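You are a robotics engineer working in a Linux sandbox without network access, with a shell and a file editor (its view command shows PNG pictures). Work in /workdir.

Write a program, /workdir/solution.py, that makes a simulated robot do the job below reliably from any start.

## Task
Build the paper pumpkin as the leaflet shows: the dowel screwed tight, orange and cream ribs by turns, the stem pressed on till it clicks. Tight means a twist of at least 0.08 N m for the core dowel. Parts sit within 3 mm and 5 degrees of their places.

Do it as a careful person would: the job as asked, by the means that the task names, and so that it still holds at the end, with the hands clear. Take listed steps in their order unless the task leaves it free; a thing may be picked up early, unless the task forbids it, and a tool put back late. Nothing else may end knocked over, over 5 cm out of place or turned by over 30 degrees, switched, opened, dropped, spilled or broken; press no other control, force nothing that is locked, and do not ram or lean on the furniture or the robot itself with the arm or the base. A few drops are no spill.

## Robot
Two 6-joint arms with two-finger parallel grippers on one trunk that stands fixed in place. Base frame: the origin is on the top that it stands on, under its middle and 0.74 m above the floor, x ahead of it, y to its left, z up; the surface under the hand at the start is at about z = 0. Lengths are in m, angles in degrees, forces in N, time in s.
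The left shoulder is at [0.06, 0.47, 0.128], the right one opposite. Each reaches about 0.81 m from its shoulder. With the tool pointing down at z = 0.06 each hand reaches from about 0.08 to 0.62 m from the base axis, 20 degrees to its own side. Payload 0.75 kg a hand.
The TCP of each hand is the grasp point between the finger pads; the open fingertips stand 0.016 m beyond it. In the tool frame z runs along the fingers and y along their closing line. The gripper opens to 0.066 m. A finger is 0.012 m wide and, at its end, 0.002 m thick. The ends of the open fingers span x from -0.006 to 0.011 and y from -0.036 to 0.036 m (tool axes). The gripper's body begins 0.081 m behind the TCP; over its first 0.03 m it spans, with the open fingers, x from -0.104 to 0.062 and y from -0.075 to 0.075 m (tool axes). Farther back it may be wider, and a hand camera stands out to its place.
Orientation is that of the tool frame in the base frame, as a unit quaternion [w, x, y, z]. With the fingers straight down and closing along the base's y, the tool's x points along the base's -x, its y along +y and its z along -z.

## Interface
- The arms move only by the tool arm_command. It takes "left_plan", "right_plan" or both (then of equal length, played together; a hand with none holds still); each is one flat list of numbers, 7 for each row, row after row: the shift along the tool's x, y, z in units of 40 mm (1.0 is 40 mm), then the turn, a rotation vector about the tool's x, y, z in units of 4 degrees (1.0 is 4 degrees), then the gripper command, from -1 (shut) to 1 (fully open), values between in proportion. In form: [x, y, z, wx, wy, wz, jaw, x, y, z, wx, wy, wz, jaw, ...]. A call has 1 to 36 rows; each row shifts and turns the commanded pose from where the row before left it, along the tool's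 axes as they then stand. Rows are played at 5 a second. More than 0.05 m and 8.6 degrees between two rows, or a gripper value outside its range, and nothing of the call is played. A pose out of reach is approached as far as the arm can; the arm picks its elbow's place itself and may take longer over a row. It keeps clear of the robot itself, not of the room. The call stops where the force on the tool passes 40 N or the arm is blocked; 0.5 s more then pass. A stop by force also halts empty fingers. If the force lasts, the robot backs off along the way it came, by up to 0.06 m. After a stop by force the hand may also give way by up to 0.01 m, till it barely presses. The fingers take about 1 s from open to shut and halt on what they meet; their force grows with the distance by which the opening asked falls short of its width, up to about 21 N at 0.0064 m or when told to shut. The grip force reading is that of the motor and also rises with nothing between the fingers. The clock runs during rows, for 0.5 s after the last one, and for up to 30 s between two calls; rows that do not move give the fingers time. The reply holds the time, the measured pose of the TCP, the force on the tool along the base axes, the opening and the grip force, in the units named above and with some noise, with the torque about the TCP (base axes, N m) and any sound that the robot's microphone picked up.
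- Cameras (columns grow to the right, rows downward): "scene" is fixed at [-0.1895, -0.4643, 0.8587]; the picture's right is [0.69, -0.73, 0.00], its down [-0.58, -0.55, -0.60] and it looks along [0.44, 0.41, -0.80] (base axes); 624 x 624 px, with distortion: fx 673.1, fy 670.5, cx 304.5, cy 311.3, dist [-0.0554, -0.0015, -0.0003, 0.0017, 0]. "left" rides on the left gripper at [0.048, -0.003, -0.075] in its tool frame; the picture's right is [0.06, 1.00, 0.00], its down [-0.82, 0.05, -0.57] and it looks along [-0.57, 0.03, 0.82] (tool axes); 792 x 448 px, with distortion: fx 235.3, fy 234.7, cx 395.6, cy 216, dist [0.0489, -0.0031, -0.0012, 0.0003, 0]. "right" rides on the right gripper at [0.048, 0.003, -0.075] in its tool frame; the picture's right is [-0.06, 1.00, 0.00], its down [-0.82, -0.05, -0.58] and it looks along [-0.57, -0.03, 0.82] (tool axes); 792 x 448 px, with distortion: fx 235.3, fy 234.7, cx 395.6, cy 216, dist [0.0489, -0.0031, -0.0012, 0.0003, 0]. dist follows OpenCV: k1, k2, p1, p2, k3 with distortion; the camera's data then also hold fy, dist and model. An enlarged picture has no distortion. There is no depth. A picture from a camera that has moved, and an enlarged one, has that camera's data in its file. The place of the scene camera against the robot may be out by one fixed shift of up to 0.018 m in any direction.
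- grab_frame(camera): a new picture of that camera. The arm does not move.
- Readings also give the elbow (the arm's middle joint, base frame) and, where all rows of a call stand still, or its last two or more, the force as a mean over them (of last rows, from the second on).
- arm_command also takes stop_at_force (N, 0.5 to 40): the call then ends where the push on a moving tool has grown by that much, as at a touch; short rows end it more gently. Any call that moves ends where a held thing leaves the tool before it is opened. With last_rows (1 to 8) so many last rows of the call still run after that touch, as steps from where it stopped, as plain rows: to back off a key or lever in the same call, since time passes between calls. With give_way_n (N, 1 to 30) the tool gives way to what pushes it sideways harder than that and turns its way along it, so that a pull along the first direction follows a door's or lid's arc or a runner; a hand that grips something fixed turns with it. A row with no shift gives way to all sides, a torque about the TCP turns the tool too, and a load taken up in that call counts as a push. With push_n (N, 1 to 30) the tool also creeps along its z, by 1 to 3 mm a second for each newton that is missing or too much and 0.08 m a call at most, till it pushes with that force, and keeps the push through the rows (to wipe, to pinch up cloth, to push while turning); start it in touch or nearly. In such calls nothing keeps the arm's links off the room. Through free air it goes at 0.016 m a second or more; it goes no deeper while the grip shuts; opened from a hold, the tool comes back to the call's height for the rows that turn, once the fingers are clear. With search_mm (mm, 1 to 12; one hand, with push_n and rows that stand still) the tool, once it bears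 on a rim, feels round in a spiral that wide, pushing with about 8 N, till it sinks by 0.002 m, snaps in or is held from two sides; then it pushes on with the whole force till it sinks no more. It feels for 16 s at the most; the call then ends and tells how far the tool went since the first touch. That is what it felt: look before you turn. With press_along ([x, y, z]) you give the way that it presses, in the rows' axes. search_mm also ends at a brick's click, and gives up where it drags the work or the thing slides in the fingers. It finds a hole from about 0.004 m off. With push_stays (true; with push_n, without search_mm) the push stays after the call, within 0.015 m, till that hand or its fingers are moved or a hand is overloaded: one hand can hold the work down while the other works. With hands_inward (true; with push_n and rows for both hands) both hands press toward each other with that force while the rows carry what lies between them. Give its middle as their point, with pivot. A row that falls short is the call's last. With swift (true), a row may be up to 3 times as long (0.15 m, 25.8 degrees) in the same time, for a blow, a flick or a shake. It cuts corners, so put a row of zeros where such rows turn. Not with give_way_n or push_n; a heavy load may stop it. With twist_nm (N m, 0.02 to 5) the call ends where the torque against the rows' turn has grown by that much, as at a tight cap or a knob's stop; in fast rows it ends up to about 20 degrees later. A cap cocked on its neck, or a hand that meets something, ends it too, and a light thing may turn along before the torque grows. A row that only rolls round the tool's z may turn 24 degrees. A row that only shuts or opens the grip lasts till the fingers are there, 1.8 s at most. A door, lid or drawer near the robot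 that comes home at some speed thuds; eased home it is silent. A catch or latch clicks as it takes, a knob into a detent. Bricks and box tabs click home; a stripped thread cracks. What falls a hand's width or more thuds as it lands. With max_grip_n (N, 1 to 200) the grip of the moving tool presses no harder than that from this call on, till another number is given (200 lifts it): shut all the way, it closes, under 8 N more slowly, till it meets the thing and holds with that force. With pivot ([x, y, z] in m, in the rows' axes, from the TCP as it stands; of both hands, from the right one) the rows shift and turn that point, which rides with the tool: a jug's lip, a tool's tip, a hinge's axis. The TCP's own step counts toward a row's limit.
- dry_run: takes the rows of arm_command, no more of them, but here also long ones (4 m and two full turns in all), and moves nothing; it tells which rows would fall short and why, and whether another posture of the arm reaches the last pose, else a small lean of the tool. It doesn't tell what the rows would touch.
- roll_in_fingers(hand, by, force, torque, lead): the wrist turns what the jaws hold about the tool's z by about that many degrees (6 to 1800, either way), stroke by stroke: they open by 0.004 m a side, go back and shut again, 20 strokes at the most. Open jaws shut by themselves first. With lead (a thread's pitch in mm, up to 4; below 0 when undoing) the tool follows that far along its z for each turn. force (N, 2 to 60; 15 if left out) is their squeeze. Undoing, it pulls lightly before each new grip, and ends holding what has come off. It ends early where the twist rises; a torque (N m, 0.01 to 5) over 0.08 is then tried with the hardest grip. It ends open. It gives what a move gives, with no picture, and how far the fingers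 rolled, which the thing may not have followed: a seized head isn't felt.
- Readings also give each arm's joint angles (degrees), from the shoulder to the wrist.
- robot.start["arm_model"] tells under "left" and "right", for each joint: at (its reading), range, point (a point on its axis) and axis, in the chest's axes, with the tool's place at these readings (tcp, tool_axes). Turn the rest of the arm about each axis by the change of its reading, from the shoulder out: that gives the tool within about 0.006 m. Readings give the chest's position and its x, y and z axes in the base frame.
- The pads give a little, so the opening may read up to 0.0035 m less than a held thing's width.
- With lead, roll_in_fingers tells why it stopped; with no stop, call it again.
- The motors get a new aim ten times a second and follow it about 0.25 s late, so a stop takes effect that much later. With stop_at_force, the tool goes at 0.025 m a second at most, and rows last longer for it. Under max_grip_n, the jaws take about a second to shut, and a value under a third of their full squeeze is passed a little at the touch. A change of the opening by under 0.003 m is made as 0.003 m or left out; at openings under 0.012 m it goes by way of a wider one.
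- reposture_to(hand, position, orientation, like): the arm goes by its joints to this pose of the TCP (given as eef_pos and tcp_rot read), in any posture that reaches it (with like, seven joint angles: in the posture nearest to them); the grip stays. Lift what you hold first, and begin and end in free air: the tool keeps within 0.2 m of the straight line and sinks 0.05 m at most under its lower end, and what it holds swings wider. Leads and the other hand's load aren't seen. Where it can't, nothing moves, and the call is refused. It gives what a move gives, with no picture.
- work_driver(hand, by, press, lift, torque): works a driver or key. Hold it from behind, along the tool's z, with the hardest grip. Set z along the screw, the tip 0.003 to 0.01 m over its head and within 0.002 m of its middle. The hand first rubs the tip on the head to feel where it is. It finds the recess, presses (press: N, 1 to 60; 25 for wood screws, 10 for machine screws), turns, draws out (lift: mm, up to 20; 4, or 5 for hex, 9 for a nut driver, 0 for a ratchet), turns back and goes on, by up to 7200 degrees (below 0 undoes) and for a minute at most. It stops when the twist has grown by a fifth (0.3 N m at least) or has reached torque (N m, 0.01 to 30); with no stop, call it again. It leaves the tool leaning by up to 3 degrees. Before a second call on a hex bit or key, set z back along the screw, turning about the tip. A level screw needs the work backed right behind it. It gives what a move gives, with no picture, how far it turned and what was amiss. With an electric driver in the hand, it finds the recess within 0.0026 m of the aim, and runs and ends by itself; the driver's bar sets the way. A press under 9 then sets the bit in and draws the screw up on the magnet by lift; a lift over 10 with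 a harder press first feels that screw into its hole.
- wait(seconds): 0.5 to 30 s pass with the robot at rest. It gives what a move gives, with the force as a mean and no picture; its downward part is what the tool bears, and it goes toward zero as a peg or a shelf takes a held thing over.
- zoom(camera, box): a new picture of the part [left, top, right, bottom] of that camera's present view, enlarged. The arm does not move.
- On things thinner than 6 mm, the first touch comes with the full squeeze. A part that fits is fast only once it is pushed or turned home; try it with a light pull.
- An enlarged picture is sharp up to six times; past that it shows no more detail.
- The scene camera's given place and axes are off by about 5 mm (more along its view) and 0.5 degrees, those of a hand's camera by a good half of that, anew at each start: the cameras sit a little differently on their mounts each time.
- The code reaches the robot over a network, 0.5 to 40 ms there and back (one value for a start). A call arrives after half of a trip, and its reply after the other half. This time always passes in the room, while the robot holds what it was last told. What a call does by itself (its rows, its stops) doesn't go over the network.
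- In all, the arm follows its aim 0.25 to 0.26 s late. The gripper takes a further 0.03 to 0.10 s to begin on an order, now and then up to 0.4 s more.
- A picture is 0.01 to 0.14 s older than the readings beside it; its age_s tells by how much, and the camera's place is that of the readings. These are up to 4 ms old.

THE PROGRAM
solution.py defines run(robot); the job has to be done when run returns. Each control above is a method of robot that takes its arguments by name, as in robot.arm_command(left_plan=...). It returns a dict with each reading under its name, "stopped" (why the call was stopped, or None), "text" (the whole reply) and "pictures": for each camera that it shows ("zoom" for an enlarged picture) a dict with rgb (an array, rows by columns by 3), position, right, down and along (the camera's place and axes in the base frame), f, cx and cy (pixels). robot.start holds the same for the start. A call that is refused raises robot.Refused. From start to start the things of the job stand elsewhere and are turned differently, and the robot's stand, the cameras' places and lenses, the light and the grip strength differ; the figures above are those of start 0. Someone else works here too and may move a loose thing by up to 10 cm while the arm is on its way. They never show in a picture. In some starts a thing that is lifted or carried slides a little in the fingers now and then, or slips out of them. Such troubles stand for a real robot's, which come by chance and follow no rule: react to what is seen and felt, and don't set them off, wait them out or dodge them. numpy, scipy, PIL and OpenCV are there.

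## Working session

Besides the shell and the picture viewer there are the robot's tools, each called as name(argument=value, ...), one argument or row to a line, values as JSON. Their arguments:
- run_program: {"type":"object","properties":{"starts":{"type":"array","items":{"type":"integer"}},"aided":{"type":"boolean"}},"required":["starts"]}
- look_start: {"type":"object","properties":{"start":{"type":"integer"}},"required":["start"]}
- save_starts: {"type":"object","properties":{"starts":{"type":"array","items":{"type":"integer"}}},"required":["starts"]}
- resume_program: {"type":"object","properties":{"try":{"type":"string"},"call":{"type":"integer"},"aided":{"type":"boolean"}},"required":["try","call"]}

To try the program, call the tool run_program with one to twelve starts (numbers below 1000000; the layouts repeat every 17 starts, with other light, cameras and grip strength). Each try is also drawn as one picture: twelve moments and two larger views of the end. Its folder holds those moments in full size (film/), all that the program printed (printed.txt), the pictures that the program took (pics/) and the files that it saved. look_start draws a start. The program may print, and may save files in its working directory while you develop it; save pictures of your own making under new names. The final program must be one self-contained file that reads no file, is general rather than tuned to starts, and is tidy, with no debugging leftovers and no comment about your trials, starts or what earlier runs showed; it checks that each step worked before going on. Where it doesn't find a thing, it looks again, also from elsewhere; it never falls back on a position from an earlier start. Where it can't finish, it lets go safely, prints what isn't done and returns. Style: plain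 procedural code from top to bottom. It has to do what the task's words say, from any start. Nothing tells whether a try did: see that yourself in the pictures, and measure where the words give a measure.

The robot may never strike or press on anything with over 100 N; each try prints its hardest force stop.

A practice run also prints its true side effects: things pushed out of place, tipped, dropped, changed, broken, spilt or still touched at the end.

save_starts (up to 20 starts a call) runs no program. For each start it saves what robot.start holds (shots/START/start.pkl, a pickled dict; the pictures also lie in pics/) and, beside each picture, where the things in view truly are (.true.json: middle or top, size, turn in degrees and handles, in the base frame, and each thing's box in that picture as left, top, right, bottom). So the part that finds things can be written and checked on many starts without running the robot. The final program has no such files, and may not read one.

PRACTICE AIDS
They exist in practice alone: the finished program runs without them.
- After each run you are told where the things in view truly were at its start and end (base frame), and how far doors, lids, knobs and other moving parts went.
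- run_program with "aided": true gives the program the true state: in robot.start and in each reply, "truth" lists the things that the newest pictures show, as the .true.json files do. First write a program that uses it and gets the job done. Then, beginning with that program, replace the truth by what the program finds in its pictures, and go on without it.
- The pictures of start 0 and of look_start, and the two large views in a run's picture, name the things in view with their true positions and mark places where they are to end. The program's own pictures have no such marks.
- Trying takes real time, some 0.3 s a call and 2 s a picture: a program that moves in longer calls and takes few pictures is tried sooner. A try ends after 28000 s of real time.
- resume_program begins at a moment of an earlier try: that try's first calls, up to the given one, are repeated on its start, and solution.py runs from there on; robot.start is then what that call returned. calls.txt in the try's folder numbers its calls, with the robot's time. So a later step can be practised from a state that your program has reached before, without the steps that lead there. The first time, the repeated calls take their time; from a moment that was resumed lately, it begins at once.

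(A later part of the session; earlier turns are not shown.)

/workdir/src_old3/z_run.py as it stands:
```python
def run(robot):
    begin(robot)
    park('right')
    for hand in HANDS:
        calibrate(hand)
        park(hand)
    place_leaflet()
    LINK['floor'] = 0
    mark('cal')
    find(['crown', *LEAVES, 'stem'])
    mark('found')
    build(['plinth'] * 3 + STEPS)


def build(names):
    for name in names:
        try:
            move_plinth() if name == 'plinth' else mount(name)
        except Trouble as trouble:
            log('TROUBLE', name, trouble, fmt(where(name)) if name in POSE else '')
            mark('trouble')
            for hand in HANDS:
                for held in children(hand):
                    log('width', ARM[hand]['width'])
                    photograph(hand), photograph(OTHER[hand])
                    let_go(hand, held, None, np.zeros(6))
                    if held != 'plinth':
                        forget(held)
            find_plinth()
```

```bash
cd /workdir && cat src/i_job.py src/z_run.py
```

```text
# ---------------------------------------------------------------- watching the pumpkin

PIN_TOP = PLINTH_TOP + DOWEL


def mounted(*kinds):
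    """The parts of these kinds that are on the plinth, from the bottom up."""
    return sorted([name for name in children('plinth') if KIND[name] in kinds], key=lambda name: POSE[name][2, 3])


def hands_by_nearness(name):
    return sorted(HANDS, key=lambda hand: norm((where(hand) - where(name))[:2, 3]))


def find_plinth():
    """Looks for the plinth from above, with a free hand."""
    for attempt in range(4):
        middle = where('plinth')[:3, 3]
        hand = min(HANDS, key=lambda side: (bool(children(side)), (side != nearest_hand(middle)) ^ (attempt == 2)))
        ARM[hand]['opening'] = 66
        make_way(hand, middle)
        travel(hand, vantage(hand, cloud('plinth'), 350, [12 * attempt]))
        assume('plinth', None, shift(*middle[:2], 0) @ turn(Z, bearing(where('plinth')[:, 0])), on_table(1, 1))
        if survey([close_up(hand, 'plinth', margin=120)], 5, 50, 150):
            return
    raise Trouble('the plinth is not to be found')


def watch(hand, name, slants=(45, 55, 65)):
    """Brings an idle hand to where it sees the plinth, and a part over its place, from the side."""
    plinth, side = where('plinth'), HANDS[hand]
    pose = plinth @ shift(0, 0, 30) @ PLACE[name]
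    keep_out = [(plinth, prism(circle(165, 12), 0, 600)),
                (shift(*plinth[:3, 3]), box(-300, 400, *sorted((30 * side, -400 * side)), 0, 600))]
    points = points_of([(pose, SHAPES[KIND[name]])], 1)

    def dislike(azimuth, slant):
        edge_on = np.cos(np.radians(azimuth - bearing(pose[:, 0]))) ** 2 if KIND[name] == 'rib' else 0
        return 4 * edge_on + (70 - slant) / 30

    tool = vantage(hand, np.vstack([points[::len(points) // 30 + 1], plinth[:3, 3]]), 340, slants, dislike, keep_out)
    if abs(posture(hand, tool) - ARM[hand]['joints']).max() > .25 or ARM[hand]['opening'] < 66:
        ARM[hand]['opening'] = 66
        travel(hand, tool, 40)


def inspect(name, doubt, unsure=1):
    """Sees with both hands' cameras where the plinth and a part are. Tells whether the part was found."""
    eyes = hands_by_nearness(name)[::-1]
    pictures = [close_up(eye, 'plinth', name) for eye in eyes]
    if not survey(pictures, 2 * unsure, 6, 30):
        raise Trouble('the plinth is not where it was')
    if KIND[name] not in ('rib', 'dowel'):
        pictures = [close_up(eye, name) for eye in eyes]
    return refit(name, pictures, doubt, sorted({unsure, 1, 2.5}), fingers_from(name) if holder(name) else SAME)


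def misfit(name):
    """How far a part's lower end is from its place, in mm and degrees."""
    end = shift(*TAB_MIDDLE * [1, 1, 2]) if KIND[name] == 'rib' else SAME
    return twist(inv(where('plinth') @ PLACE[name] @ end) @ where(name) @ end) * np.repeat([1, np.degrees(1)], 3)


# ---------------------------------------------------------------- building

STEPS = [['dowel'], RIBS['left'], RIBS['right'], ['crown'], LEAVES, ['stem']]
AIMS = [(.4, 0), (.8, 0), (1.7, 0), (.6, 1.3), (.6, -1.3), (-1, 0), (2.8, 0), (1.2, 2.4), (1.2, -2.4)]


def places_for(name):
    """The poses on the plinth that suit a part, and how deep it goes into or over what holds it.

    The first leaf lies over a cream rib, the second 126 degrees clockwise from it."""
    if name == 'dowel':
        return [shift(0, 0, PLINTH_TOP + 3) @ turn(Z, angle) for angle in range(0, 360, 15)], STUD - 3
    taken = [bearing(PLACE[part][:, 0]) for part in mounted(KIND[name])]
    if KIND[name] == 'rib':
        return [shift(0, 0, PLINTH_TOP) @ turn(Z, angle) for angle in range(36 * (name in RIBS['right']), 360, 72)
                if all(abs(wrap(angle - other)) > 18 for other in taken)], TAB
    level = PLINTH_TOP + SHOULDER + RING * len(mounted('crown', 'leaf'))
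    angles = {'crown': range(0, 360, 36), 'stem': range(0, 360, 15),
              'leaf': [taken[0] - 126] if taken else range(37, 360, 72)}[KIND[name]]
    return [shift(0, 0, level) @ turn(Z, angle) for angle in angles], PIN_TOP - level


def work_spot():
    """The place for the plinth that both hands reach best, clear of the racks."""
    boards = points_of(thing_parts(['left rack', 'right rack']))[:, :2]
    ribs = points_of(thing_parts(children('left rack') + children('right rack') + ['pole']))[:, :2]

    def cost(spot):
        crowding = max(0, 78 - norm(boards - spot, axis=1).min()) + max(0, 112 - norm(ribs - spot, axis=1).min())
        return max(norm(POSE[hand + ' foot'][:2, 3] - spot) for hand in HANDS) + 5 * crowding

    return np.array(min([(x, y) for x in range(215, 260, 5) for y in range(-50, 41, 5)], key=cost))


def spare_places(name):
    """Upright poses for a part on free spots of the table, away from where the pumpkin is built."""
    parts = thing_parts(set(THINGS) - {name})
    others, solids = points_of(parts)[:, :2], solids_of(parts)
    spots = [np.array([x, y]) for x in range(60, 200, 20) for y in range(-180, 181, 20)]
    rooms = [(min(norm(others - spot, axis=1).min(), norm(spot - LINK['spot']) - 100), *spot) for spot in spots
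             if distance(np.r_[spot, 5][None], solids) > 0]
    best = [max(room for room in rooms if room[2] * side > 0) for side in (1, -1)]
    return [shift(x, y, 0) @ turn(Z, yaw) for _, x, y in best for yaw in range(0, 360, 20)]


def look_for(name):
    if KIND[name] in ('rib', 'dowel'):
        hunt(name)
    else:
        find([name], [LAST_SEEN[name][:2]])


def pick_up(name, goals, rise):
    """Takes a part so that it can go to one of the goals, or at least be taken anew from there."""
    for attempt in range(6):
        if name not in POSE:
            look_for(name)
        plan, rack = choose(name, goals, rise) or choose(name, spare_places(name)), PARENT[name]
        if not plan:
            drag(name)
            continue
        hand, grasp, width, _ = plan
        log('plan', name, hand, tw(grasp), np.degrees(posture(hand, where(name) @ grasp)).round())
        if take(hand, name, grasp, width):
            return lift(hand, 40 if where(name)[2, 3] > SHOULDER else 28)
        if rack and PARENT[name] == rack and not attempt:
            find_rack(rack.split()[0])
        else:
            forget(name)
    raise Trouble(f'the {name} cannot be taken')


def put_aside(name):
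    """Sets a held part on a free spot, or lets it go just above one."""
    log('aside', name)
    hand, places = holder(name), spare_places(name)
    hanging = shift(*-where(name)[:2, 3], 2 - cloud(name, 400)[:, 2].min()) @ where(name)
    plan = choose(name, places) or choose(name, [place @ hanging for place in places])
    if not plan:
        raise Trouble(f'there is no room to set the {name} down')
    set_down(hand, name, plan[3])
    forget(name)


def move_plinth():
    """Brings the plinth to where both hands reach it."""
    for _ in range(5):
        if norm(where('plinth')[:2, 3] - LINK['spot']) < 14:
            return
        for name in set(children(None)) & {'crown', *LEAVES, 'stem'}:
            if norm(cloud(name)[:, :2] - LINK['spot'], axis=1).min() < 125:
                pick_up(name, [], 0)
                put_aside(name)
                look_for(name)
        goals = [shift(*LINK['spot'], 0) @ turn(Z, bearing(where('plinth')[:, 0]) + angle) for angle in (0, -20, 20)]
        plan = choose('plinth', goals[:1]) or choose('plinth', goals)
        if not plan:
            raise Trouble('the plinth is out of reach')
        hand, grasp, width, goal = plan
        if take(hand, 'plinth', grasp, width):
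            lift(hand, 15)
            set_down(hand, 'plinth', goal)
            assume('plinth', None, goal, on_table(1, 1))
            if survey([close_up(hand, 'plinth')], 4, 10):
                continue
        find_plinth()
    raise Trouble('the plinth does not stay in place')


def lookout(hand, name, tool):
    """A shift to the side from a pose over a part's place, at which the hand's camera sees what is to take the part."""
    around, place = surroundings(hand), where('plinth') @ PLACE[name]
    if KIND[name] == 'rib':
        return max([length * place[:3, 0] for length in (45, 35, 25, 15)],
                   key=lambda step: min(20, room_along(hand, column(hand, shift(*step) @ tool, 130), around)))
    peg = apply(place, [(x, y, z) for x, y in circle(9, 6) for z in (0, 15, 30)])

    def cost(step):
        pose = shift(*step) @ tool
        screens = solids_of(hand_parts(pose, ARM[hand]['width'])[:2] + [(pose @ POSE[name], SHAPES[KIND[name]])])
        return (hidden((pose @ POSE[hand + ' camera'])[:3, 3], peg, screens).mean()
                - min(leeway(hand, pose), 0) / 40 - min(clearance(hand, pose, around), 15) / 10)

    return min(40 * np.c_[COMPASS, np.zeros(len(COMPASS))], key=cost)


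def put_in(hand, name, depth):
    """Lowers the part that the hand holds into its place; where it does not go in, tries close by."""
    inward = turn(Z, bearing(shoulder(hand)[:3, 3] - where('plinth')[:3, 3]))

    def above(height, aim=(0, 0)):
        place = where('plinth') @ PLACE[name] @ shift(3 * (KIND[name] == 'rib' and height > depth + 10), 0, height)
        return shift(*apply(inward, [*aim, 0])) @ place @ inv(POSE[name])

    def check(unsure):
        before = POSE[name]  # log
        if not holding(hand) or not inspect(name, SLIP, unsure):
            raise Trouble(f'the {name} is not in the fingers as it was')
        if norm(twist(POSE[name] @ inv(before)) * [1, 1, 1, 50, 50, 50]) > 2.5: log('slip', tw(POSE[name] @ inv(before)))

    def enters(aim):
        free = ARM[hand]['force'][2]
        for sunk in (4.5, 7.5):
            glide(hand, above(depth - sunk, aim), 4, learn=0)
            log('in', hover, misfit(name)[:3], ARM[hand]['force'][2] - free)
            if misfit(name)[2] < depth - 2.2 or ARM[hand]['force'][2] > free + 8:
                break
        return misfit(name)[2] < depth - 2.2

    watch(OTHER[hand], name)
    aside = shift(*lookout(hand, name, above(depth + 25)))
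    for attempt, aim in enumerate(AIMS):
        if attempt % 3 == 0:
            (glide if attempt else travel)(hand, raised(hand, aside @ above(depth + 25), 0))
            check(1)
        glide(hand, above(depth + 16))
        check(.4 if attempt % 3 else .1)
        glide(hand, above(depth + 6, aim), 5)
        hover = misfit(name)[:3]  # log
        if norm(misfit(name)[:2]) < 2.2 + norm(aim) and enters(aim):
            glide(hand, above(-1), 5, learn=0, push=1)
            check(.4)
            log('seat', misfit(name)[:3], misfit(name)[3:], ARM[hand]['force'])
            if misfit(name)[2] < 4:
                return
        else: log('hover', hover)
        glide(hand, above(depth + 26), learn=.5)
    raise Trouble(f'the {name} does not go in')


def hold_plinth(hand):
    """Sets shut fingers on the plinth's rim, clear of a hand that turns the dowel. Gives their pose."""
    sweep = lathe([(25, 95), (70, 178), (118, 205), (118, 400)])
    around = surroundings(hand, ['plinth'], [(where('plinth'), sweep)])
    rim = [apply(where('plinth') @ turn(Z, angle), [48, 0, PLINTH_TOP]) for angle in range(18, 360, 36)]
    for least in (8, 2):
        tools = [touch(hand, [point], (40, 47, 54, 61), around, least)
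                 for point in sorted(rim, key=lambda point: norm(point - shoulder(hand)[:3, 3]))[:5]]
        tools = [tool for tool in tools if tool is not None]
        if tools:
            tool = min(tools, key=lambda tool: strain(hand, tool, 25))
            log('hold', np.degrees(posture(hand, tool)).round(), 180 - tilt(tool))
            poke(hand, tool, 3)
            return tool
    raise Trouble(f'the {hand} hand finds no room to hold the plinth')


def dowel_gap():
    """How far the dowel stands above the plinth."""
    assume('dowel', 'plinth', shift(0, 0, POSE['dowel'][2, 3]), np.zeros(6))
    if not inspect('dowel', (.1, .1, 1, .3, .3, 0), 2):
        raise Trouble('the dowel does not stand on the stud')
    log('stroke', tw(POSE['dowel']), fmt(where('plinth')), ARM['right']['force'])
    return POSE['dowel'][2, 3] - PLINTH_TOP


def on_dowel(hand, roll):
    """The posture with the fingers round the dowel and the wrist at about this roll."""
    axis = shift(*where('plinth')[:2, 3], PLINTH_TOP + 79)
    postures = [posture(hand, axis @ pinch([0, 0, 0], yaw) @ shift(2, 0, 0)) for yaw in range(0, 360, 3)]
    return min(postures, key=lambda joints: abs(np.degrees(joints[5]) - roll))


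def roll_to(hand, joints, step, **options):
    count = int(np.degrees(abs(joints - ARM[hand]['joints'])[5]) / step) + 2
    return drive(hand, np.linspace(ARM[hand]['joints'], joints, count + 1)[1:], **options)


def stroke(hand, rest):
    """Turns the dowel by one stroke while the other hand presses on the plinth. Tells whether the twist got tight."""
    glide(OTHER[hand], rest, push=12, learn=0)
    set_jaws(hand, 0)
    tight = bool(roll_to(hand, on_dowel(hand, 125), 8, push=2, learn=0, twist_nm=.09)['stopped'])
    if tight:
        log('stop at', np.degrees(ARM[hand]['joints'][5]), ARM[hand]['torque'] * 100, ARM[hand]['force'])
        glide(OTHER[hand], rest, push=14, learn=0)
        for opening, angles in ((0, np.linspace(0, 25, 11)), (36, range(1, 6))):
            ARM[hand]['opening'] = opening
            play(hand, [ARM[hand]['aim'] @ turn(Z, angle) for angle in angles])
            log('torque', ARM[hand]['torque'] * 100, ARM[hand]['force'], ARM[hand]['width'])
    set_jaws(hand, 36)
    return tight


def screw_down(hand):
    """Screws the dowel down till it sits on the plinth and two strokes running have found it tight."""
    watch(hand, 'dowel')
    rest = hold_plinth(OTHER[hand])
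    ARM[hand]['opening'], tight = 36, 0
    travel(hand, raised(hand, tool_at(hand, on_dowel(hand, -160)), 70))
    dowel_gap()
    glide(hand, tool_at(hand, on_dowel(hand, -160)))
    for _ in range(9):
        tight = (tight + 1) * stroke(hand, rest) * (dowel_gap() < 1.2)
        if tight == 2:
            break
        roll_to(hand, on_dowel(hand, -20 if tight else -160), 8)
    lift(OTHER[hand], 20)
    lift(hand, 70)
    for side in (hand, OTHER[hand]):
        watch(side, 'dowel')
    if not tight:
        raise Trouble('the dowel does not get tight')
    PLACE['dowel'] = shift(0, 0, PLINTH_TOP)
    assume('dowel', 'plinth', PLACE['dowel'], np.full(6, .05))


def press_home(hand):
    """Presses on the stem with shut fingers, harder and harder, till it clicks."""
    tool = touch(hand, [apply(where('stem'), [0, 0, STEM[-1][1]])], (0, 5), surroundings(hand, ['stem']))
    if tool is None:
        raise Trouble('the stem is out of reach')
    heard = poke(hand, tool, 3)['text']
    for push in range(10, 39, 4):
        if 'snap' in heard or 'click' in heard:
            break
        heard = glide(hand, tool, push=push, learn=0)['text']
        log('press', push, ARM[hand]['force'], (where(hand) - tool)[:3, 3], (where(hand) - tool)[:2, 2] * 57)
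    glide(hand, tool, learn=0)
    lift(hand, 25)
    set_jaws(hand, 66)


def turn_leaf(name):
    """Pushes a leaf's blade round with a finger till it points the right way."""
    side = np.sign(misfit(name)[5])
    _, hand, yaw = min((strain(hand, where(name) @ pinch([43, 25 * side, 2], yaw), 5), hand, yaw)
                       for hand in HANDS for yaw in (0, 180))
    watch(OTHER[hand], name)
    poke(hand, where('plinth') @ PLACE[name] @ turn(Z, misfit(name)[5]) @ pinch([43, 31 * side, 2], yaw), 0)
    glide(hand, where('plinth') @ PLACE[name] @ pinch([43, 22.4 * side, 2], yaw), 3, learn=0)
    glide(hand, where('plinth') @ PLACE[name] @ pinch([43, 31 * side, 8], yaw))
    ARM[hand]['opening'] = 0
    lift(hand, 45)


def verify(name):
    """Looks whether a part sits in its place, if need be from elsewhere; if not, it counts as loose again."""
    doubt = .7, .7, 1.5, 2, 3 if name in LEAVES else 1, 2 * (KIND[name] not in ('dowel', 'stem'))
    limits = {'leaf': (3, 3, 3.5, 12, 12, 25), 'stem': (3, 3, 4.5, 9, 9, 360),
              'dowel': (3, 3, 5, 4, 4, 360)}.get(KIND[name], (3, 3, 2.6, 5, 5, 4))
    for slants in ((45, 55, 65), (25, 35), ()):
        seen = inspect(name, doubt)
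        log('RESULT', name, seen, misfit(name))
        if seen and (abs(misfit(name)) < limits).all():
            return
        for hand in hands_by_nearness(name) if slants else ():
            watch(hand, name, slants)
    DONE.discard(name)
    attach(name, None, np.full(6, .5))
    if not seen:
        forget(name)
    raise Trouble(f'the {name} does not sit in its place')


def mount(name):
    """Does what is still to be done for one part."""
    for _ in range(4):
        if PARENT.get(name) == 'plinth':
            break
        places, depth = places_for(name)
        if not holder(name):
            move_plinth()
            pick_up(name, [where('plinth') @ place for place in places], depth + 12)
            mark('held ' + name)
        plan = choose(name, [where('plinth') @ place for place in places], depth + 8)
        if not plan:
            put_aside(name)
            continue
        PLACE[name] = inv(where('plinth')) @ plan[3]
        put_in(plan[0], name, depth)
        let_go(plan[0], name, 'plinth')
        mark('in ' + name)
    if PARENT.get(name) != 'plinth':
        raise Trouble(f'no grip suits the {name}')
    verify(name)
    if name == 'dowel':
        screw_down('left')
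    if name == 'stem':
        press_home(hands_by_nearness(name)[0])
        verify(name)
        if misfit(name)[2] > .9:
            raise Trouble('the stem has not clicked home')
    DONE.add(name)
    mark('done ' + name)


def recover(troubles):
    """Draws the hands back and takes stock after something went wrong."""
    for hand in HANDS:
        draw_back(hand)
    find_plinth()
    for name in children('left') + children('right'):
        if troubles % 2 == 0:
            put_aside(name)


def draw_back(hand):
    """Checks what the hand holds, and lifts it out of tight places."""
    for name in children(hand):
        if name == 'plinth':
            set_jaws(hand, 22)
            attach(name, None)
        elif not holding(hand):
            forget(name)
    if clearance(hand, where(hand), surroundings(hand)) < 25:
        glide(hand, raised(hand, where(hand), 45), learn=0)


def check_all():
    """Looks the whole pumpkin over."""
    for hand in HANDS:
        watch(hand, 'stem')
    if not survey([close_up(eye, *family('plinth')) for eye in HANDS], 2, 6, 30):
        raise Trouble('the pumpkin does not look as it should')
    log('FINAL', *[misfit(name) for name in mounted('rib', 'crown', 'leaf', 'stem')])
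    for name in mounted('rib', 'crown', 'leaf'):
        if norm(misfit(name)[:3]) > 3 or norm(misfit(name)[3:]) > 5:
            raise Trouble(f'the {name} does not sit in its place')


def straighten_leaves():
    for _ in range(5):
        for hand in HANDS:
            watch(hand, 'stem')
        for name in LEAVES:
            verify(name)
        worst = max(LEAVES, key=lambda name: abs(misfit(name)[5]))
        if abs(misfit(worst)[5]) < 2:
            return
        turn_leaf(worst)


def build():
    for group in STEPS:
        waiting, troubles, shaken = list(group), 0, False
        while waiting:
            try:
                if shaken:
                    recover(troubles)
                mount(waiting[0])
                waiting, shaken = waiting[1:], False
            except Trouble as trouble:
                log('TROUBLE', waiting[0], trouble)
                mark('trouble')
                troubles, shaken = troubles + 1, True
                if troubles > 4 + len(group):
                    raise
                print(f'Trying again: {trouble}.')
                if waiting[0] not in POSE:
                    waiting = waiting[1:] + waiting[:1]


def persist(step, *arguments):
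    """Takes a step, and tries it twice more if it goes wrong."""
    for _ in range(2):
        try:
            return step(*arguments)
        except Trouble as trouble:
            log('TROUBLE', step.__name__, trouble)
            print(f'Trying again: {trouble}.')
    return step(*arguments)


def clear_away(hand):
    """Sets down what the hand still holds, and takes the hand away."""
    draw_back(hand)
    for name in children(hand):
        put_aside(name)
    ARM[hand]['opening'] = 66
    park(hand)


def run(robot):
    begin(robot)
    try:
        persist(park, 'right')
        for hand in HANDS:
            persist(calibrate, hand)
            persist(park, hand)
        place_leaflet()
        LINK.update(floor=0, spot=work_spot())
        mark('cal')
        persist(find, ['crown', *LEAVES, 'stem'])
        mark('found')
        build()
        persist(straighten_leaves)
        persist(check_all)
        print('The pumpkin is built.')
    except (Trouble, robot.Refused) as trouble:
        log('GIVE UP', __import__('traceback').format_exc())
        missing = [name for group in STEPS for name in group if name not in DONE]
        print(f'Giving up: {trouble}. Not done: {", ".join(missing) or "the last check"}.')
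    for hand in sorted(HANDS, key=lambda side: -where(side)[2, 3]):
        try:
            persist(clear_away, hand)
        except (Trouble, robot.Refused) as trouble:
            print(f'The {hand} hand is not clear: {trouble}.')
```

```bash
cd /workdir && cat harness.py ed.py build.py sol_full.py lg.py st.py dry.py dryall.sh
```

```text
"""development harness: builds the program from src/, logs and draws"""
import os
for k in('OMP_NUM_THREADS','OPENBLAS_NUM_THREADS'):os.environ[k]='1'
import sys,glob,types,pickle,time,copy,traceback,numpy as np,cv2
cv2.setNumThreads(1)
np.set_printoptions(precision=2,suppress=True,linewidth=200)
def source(): return ''.join(open(f).read() for f in sorted(glob.glob('/workdir/src/*.py')))
def load(src=None):
    P=types.ModuleType('P');P.SRC=src or source();exec(compile(P.SRC,'prog.py','exec'),P.__dict__);return P
def fmt(P,T): return f"[{T[0,3]:.1f} {T[1,3]:.1f} {T[2,3]:.1f} | yaw {P.bearing(T[:3,0]):.1f} tilt {P.tilt(T):.1f}]"
def tw(P,T): t=P.twist(T);return np.r_[t[:3],np.degrees(t[3:])]
def state(P): return copy.deepcopy(dict(PLACE=P.PLACE,LAST_SEEN=P.LAST_SEEN,DONE=P.DONE,POSE=P.POSE,PARENT=P.PARENT,ZEROS=P.ZEROS,ARM=P.ARM,COV=P.COVARIANCE,LINK={k:v for k,v in P.LINK.items() if k!='robot'},rng=P.RANDOM.bit_generator.state))
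def restore(P,s):
    s=copy.deepcopy(s)
    for k in('POSE','PARENT','ZEROS','ARM','PLACE','LAST_SEEN','DONE'): getattr(P,k).clear();getattr(P,k).update(s.get(k,()))
    n=min(len(s['COV']),len(P.COVARIANCE));P.COVARIANCE[:]=0;P.COVARIANCE[:n,:n]=s['COV'][:n,:n];P.LINK.update(s['LINK']);P.RANDOM.bit_generator.state=s['rng']
def base(p): return np.clip(p['rgb'][...,::-1]*(215/np.percentile(p['rgb'],97)),0,255).astype(np.uint8).copy()
def dots(P,p,name,im,col,most=400):
    E=P.outline_in(p,name,most);V=P.inv(P.where(p['camera'],p['arms']))@P.where(name,p['arms'])
    for u in P.pixels(p,P.apply(V,E[:,:3])): cv2.circle(im,(int(u[0]*16),int(u[1]*16)),10,col,-1,cv2.LINE_AA,4)
    return len(E)
class Spy:
    def __init__(s,robot,P,n=0): s.r=robot;s.P=P;s.n=n;s.start=robot.start;s.Refused=robot.Refused;s.t=0;s.truth={};s.f=open('log.txt','w',buffering=1);s.last=None
    def log(s,*a): print(f'{s.n} t{s.t:.0f}',*a,file=s.f)
    def __getattr__(s,name):
        def f(**a):
            s.n+=1
            try: r=getattr(s.r,name)(**a)
            except Exception as e: s.log('REFUSED',name,e);raise
            s.t=r.get('time',s.t);s.last=r
            if r.get('truth'): s.truth=r['truth']
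            if name!='zoom':
                x=[l for l in r['text'].split('\n') if not l.startswith(('time:','left_','right_','chest ','left joints','right joints'))]
                if x: s.log('TEXT',name,' / '.join(x))
            return r
        return f
def attach(robot,n=0):
    P=load();open('prog.py','w').write(P.SRC);R=Spy(robot,P,n);P.log=R.log;P.fmt=lambda T:fmt(P,T);P.tw=lambda T:tw(P,T)
    for d in('k',):os.makedirs(d,exist_ok=True)
    ph,trk=P.photograph,P.fit
    def photograph(*a,**k):
        p=ph(*a,**k);p['id']=R.n
        pickle.dump(({k:p[k] for k in('f','cx','cy','eye','arms')},cv2.imencode('.jpg',p['rgb'],[1,96,cv2.IMWRITE_JPEG_SAMPLING_FACTOR,cv2.IMWRITE_JPEG_SAMPLING_FACTOR_444])[1],state(P)),open(f'k/p{R.n}.pkl','wb'));return p
    def fit(names,pics,searched):
        p,name=pics[0],names[0];T=P.POSE[name];t=time.process_time();q=trk(names,pics,searched)
        R.log('track',p['id'],p['eye'],name,f'{q:.2f}',len(searched),tw(P,P.inv(T)@P.POSE[name]),f'{time.process_time()-t:.1f}s');return q
    P.photograph,P.fit=photograph,fit
    def mark(tag):
        R.log('MARK',tag);pickle.dump((state(P),R.start),open(f'k/m{R.n}.pkl','wb'))
    P.mark=mark
    return P,R
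def resume(robot,run,n):
    P,R=attach(robot,n);s,R.start=pickle.load(open(f'/workdir/runs/{run}/k/m{n}.pkl','rb'));restore(P,s);P.LINK['robot']=R;return P,R
def picture(P,run,n,st=True):
    p,j,s=pickle.load(open(glob.glob(f'/workdir/runs/{run}/k/p{n}.pkl')[0],'rb'))
    if st:restore(P,s)
    p['rgb']=cv2.imdecode(j,1);p['id']=n;p.setdefault('eye',p.get('hand'));return P.develop(p)
def report(P):
    for h in P.HANDS: P.log(h,'zeros',np.degrees(P.ZEROS[h]),'foot',tw(P,P.inv(P.shoulder(h))@P.POSE[h+' foot']),'cam',P.POSE[h+' camera'][:3,3],'sd',np.sqrt(np.diag(P.COVARIANCE)[P.SPAN[h+' camera']][:3]))
    for n in P.THINGS[:-2]:
        if n in P.POSE and not(P.KIND[n]=='rib' and 'rack' in str(P.PARENT[n])): P.log(n,P.PARENT[n],fmt(P,P.where(n)))
def into(P,g): g.update({k:v for k,v in P.__dict__.items() if k!='run' and k[0]!='_'})
def truth(R,key,near=None):
    c=[t for t in R.truth if key in t['name']]
    if near is not None and c: c=[min(c,key=lambda t:np.linalg.norm(np.array(t['centre'])*1e3-near))]
    return [([round(1e3*x) for x in t['centre']],t['yaw'],t['tilt']) for t in c]
def adopt(P):
    for h in P.HANDS:
        a=P.ARM[h];q=a['joints'];w=P.joints_for(a['aim']);a.update(goal=q,wish=q+P.softness(q)[0],bias=w-q-P.softness(q)[0],slack=np.zeros(6))
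import glob,re
def sub(a,b):
    fs=[f for f in glob.glob('/workdir/src/*.py') if a in open(f).read()]
    assert len(fs)==1 and open(fs[0]).read().count(a)==1,(len(fs),a)
    s=open(fs[0]).read();open(fs[0],'w').write(s.replace(a,b))
def fn(text,after=None):
    """replace top-level functions by name, or add them after another one"""
    for t in re.split(r'\n\n\n(?=def )',text.strip('\n')):
        name=re.match(r'def (\w+)',t)[1]
        for key in(name,after):
            pat=re.compile(r'^def %s\(.*?(?=\n\n\n|\n*\Z)'%key,re.S|re.M)
            fs=[f for f in glob.glob('/workdir/src/*.py') if pat.search(open(f).read())]
            if fs:
                s=open(fs[0]).read();open(fs[0],'w').write(pat.sub(lambda m:t if key==name else m[0]+'\n\n\n'+t,s,1));break
        else: raise Exception('where to put '+name)
        after=name
def rm(name):
    pat=re.compile(r'^def %s\(.*?(\n\n\n|\Z)'%name,re.S|re.M)
    for f in glob.glob('/workdir/src/*.py'): s=open(f).read();open(f,'w').write(pat.sub('',s,1))
"""writes the final, self-contained program: python3 build.py [out]"""
import sys,re,harness
L=[l for l in harness.source().split('\n') if not(re.match(r'\s*((if .*|else): )?(log|mark)\(',l) or l.endswith('# log'))]
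s=re.sub(r'\n{4,}','\n\n\n','\n'.join(L)).rstrip('\n')+'\n';compile(s,'s','exec')
assert not re.search(r'(?<![\w.])(log|mark|tw|fmt)\(',s)
open(sys.argv[1] if len(sys.argv)>1 else '/workdir/solution.py','w').write(s);print(len(s.split('\n')),'lines; longest',max(map(len,s.split('\n'))))
import sys;sys.path.insert(0,'/workdir')
from harness import *
def run(robot):
    P,R=attach(robot)
    try: P.run(R)
    except Exception: R.log(traceback.format_exc())
    report(P)
# lg.py run [from] [to] : compact log; env T=1 also shows tracks
import sys,re,glob,os
for d in sorted(glob.glob('/workdir/runs/'+sys.argv[1])):
    print('==',d.split('/')[-1]);a=int(sys.argv[2]) if len(sys.argv)>2 else 0;b=int(sys.argv[3]) if len(sys.argv)>3 else 1e9
    L=open(d+'/log.txt').read().split('\n');n=0;tr=[];ids=[]
    if a<0: a+=max(int(m[1]) for l in L if (m:=re.match(r'(\d+) t\d',l)))
    def flush():
        if tr: print('   ',' '.join(tr) if os.environ.get('T') or len(tr)<6 else ','.join(dict.fromkeys(ids))+f' ({len(tr)}) .. '+' '.join(t.split(':')[-1] for t in tr[-2:]))
        tr.clear();ids.clear()
    for l in L:
        m=re.match(r'(\d+) t\d+ ',l)
        if m:n=int(m[1])
        if not a<=n<=b or not l.strip() or l.strip()[0] in'~^':continue
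        m=re.match(r'\d+ t\d+ track (\d+) (\w)\w+ (.*?) (none|[\d.]+) \d+ \[',l)
        if m: tr.append(f"{m[1]+m[2]+':' if not tr or m[1]!=last else ''}{m[3][:2]}{m[4][2:] if m[4][0]=='0' else m[4][0]}");last=m[1];ids.append(m[1]+m[2]);continue
        l=re.sub(r'( / )?(hardest press[^/]*|stops so far: \d+(, the hardest at \d+ N)?|; the commanded pose is now the measured one| \(the readings are from after the stop\))','',l)
        if l.endswith('arm_command ') or ' zeros ' in l:continue
        flush()
        l=re.sub(r'(\d\.\d)\d+',r'\1',l);l=re.sub(r' +',' ',l).replace('[ ','[').replace(' ]',']').replace('. ',' ').replace('.]',']')
        print(re.sub(r' t\d+ ',' ',l,count=1)[:200])
    flush()
import sys,glob,re
for d in sorted(glob.glob('/workdir/runs/'+sys.argv[1])):
    out=[];h=[];m=0;ho=0
    for l in open(d+'/log.txt'):
        if re.match(r'\d+ t\d+ miss',l):m+=1
        if re.match(r'\d+ t\d+ hover',l):ho+=1
        if (x:=re.match(r'\d+ t\d+ in (\[.*?\])',l)):h.append(x[1])
        if (x:=re.search(r'(RESULT|TROUBLE) (\w)(\w)',l)): out.append(f"{x[2]+x[3]}:{m}/{len(set(h))}{'+'*ho}{'!' if x[1][0]=='T' else ''}");h=[];m=ho=0
    print(d.split('_')[-1],' '.join(out))
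"""planning dry run on the true layouts: dry.py starts..."""
from mock import *
import json
def layout(P,n):
    T={}
    for f in glob.glob(f'/workdir/shots/{n}/pics/*.true.json'):
        for t in json.load(open(f))['things']: T[t['name'],tuple(t['centre'])]=t
    g=lambda k:[t for t in T.values() if k in t['name']];c=lambda t:np.array(t['centre'])*1e3
    t=g('plinth')[0];P.POSE['plinth']=P.shift(*c(t)[:2],0)@P.turn(P.Z,t['yaw'])
    for h,k in(('left','orange'),('right','cream')):
        P.stock_rack(h);r=g(k);P.POSE[h+' rack']=P.shift(*np.mean([c(t) for t in r],0)[:2],0)@P.turn(P.Z,r[0]['yaw'])@P.shift(-52*P.HANDS[h],0,0)
    racks=P.solids_of(P.thing_parts(['left rack','right rack']));out={}
    for name,t,mid in[('crown',g('crown')[0],(0,0,4)),('stem',g('stem')[0],(0,0,17))]+[(l,t,(28,0,4)) for l,t in zip(P.LEAVES,g('pumpkin leaf'))]:
        C=[P.shift(*c(t))@P.turn(P.Z,a)@P.turn(P.Y,t['tilt'])@P.turn(P.Z,t['yaw']-a)@P.shift(*-np.array(mid)) for a in range(0,360,15)]
        if name=='stem' and t['tilt']>45: C=[min(C,key=lambda T:abs(P.wrap(P.bearing(T[:,2])-{0:-110,9:-30}[n])))]
        out[name]=max(C,key=lambda T:P.distance(P.points_of([(T,P.SHAPES[P.KIND[name]])],1),racks+[np.array([[0,0,1.,0]])]))
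    return out
def setup(n):
    m=Mock(n);P,R=attach(m);P.begin(R);P.LINK['floor']=0;true=layout(P,n);rng=np.random.default_rng(n+int(os.environ.get('SEED',0)))
    for h in P.HANDS: P.ZEROS[h]=np.radians(rng.normal(0,[1.3,.5,.4,3.5,2,3.5]));P.POSE[h+' foot']=P.POSE[h+' foot']@P.shift(*rng.normal(0,3,3))
    P.assume('leaflet',None,P.shift(P.points_of(P.thing_parts(['left rack','right rack']))[:,0].max()+20,0,0),np.zeros(6))
    for k,T in true.items():P.assume(k,None,T,np.zeros(6))
    P.softness=lambda *a:(np.zeros(6),np.zeros(6))
    P.USUAL_BIAS[:]=0
    P.place_leaflet();P.LINK['spot']=P.work_spot();P.photograph=lambda *a,**k:None;P.refit=P.survey=P.holding=lambda *a,**k:True;P.mark=lambda *a:None
    fg=P.forget;old={}
    def forget(k): old[k]=P.where(k);fg(k)
    def find(names,places=()):
        for k in names: T=old[k];P.assume(k,None,P.shift(*T[:2,3],18*(P.distance(np.r_[T[:2,3],9][None],P.solids_of(P.thing_parts(['right rack'])))<0))@P.turn(P.Z,P.bearing(T[:,0])),np.zeros(6))
    P.forget,P.find=forget,find
    ac=m.arm_command
    def arm_command(**a):
        r=ac(**a)
        if 'twist_nm' in a and len(a.get('left_plan',a.get('right_plan')))<200: r.update(stopped='x',text='torque grew');P.POSE['dowel'][2,3]=20
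        return r
    m.arm_command=arm_command
    return m,P,R
if __name__=='__main__':
  for n in map(int,sys.argv[1:]):
    os.makedirs(f'/workdir/runs/dry_{n}',exist_ok=True);os.chdir(f'/workdir/runs/dry_{n}');t=time.process_time()
    try:
        m,P,R=setup(n)
        for h in P.HANDS:P.park(h)
        P.build()
        for l in P.LEAVES: P.POSE[l]=P.POSE[l]@P.turn(P.Z,4);P.turn_leaf(l)
        for h in P.HANDS:P.park(h)
        print(n,'ok',round(m.t),'cpu',round(time.process_time()-t),P.where('plinth')[:2,3].round(),flush=True)
    except Exception as e: print(n,repr(e),[f'{f.name}:{f.lineno}' for f in traceback.extract_tb(e.__traceback__)[1:]],flush=True)
cd /workdir; (timeout 560 python3 dry.py 0 1 2 3 4 5 6 7 8 > /tmp/d1 2>&1 & timeout 560 python3 dry.py 9 10 11 12 13 14 15 16 > /tmp/d2 2>&1; wait; cat /tmp/d1 /tmp/d2 | uniq)
```

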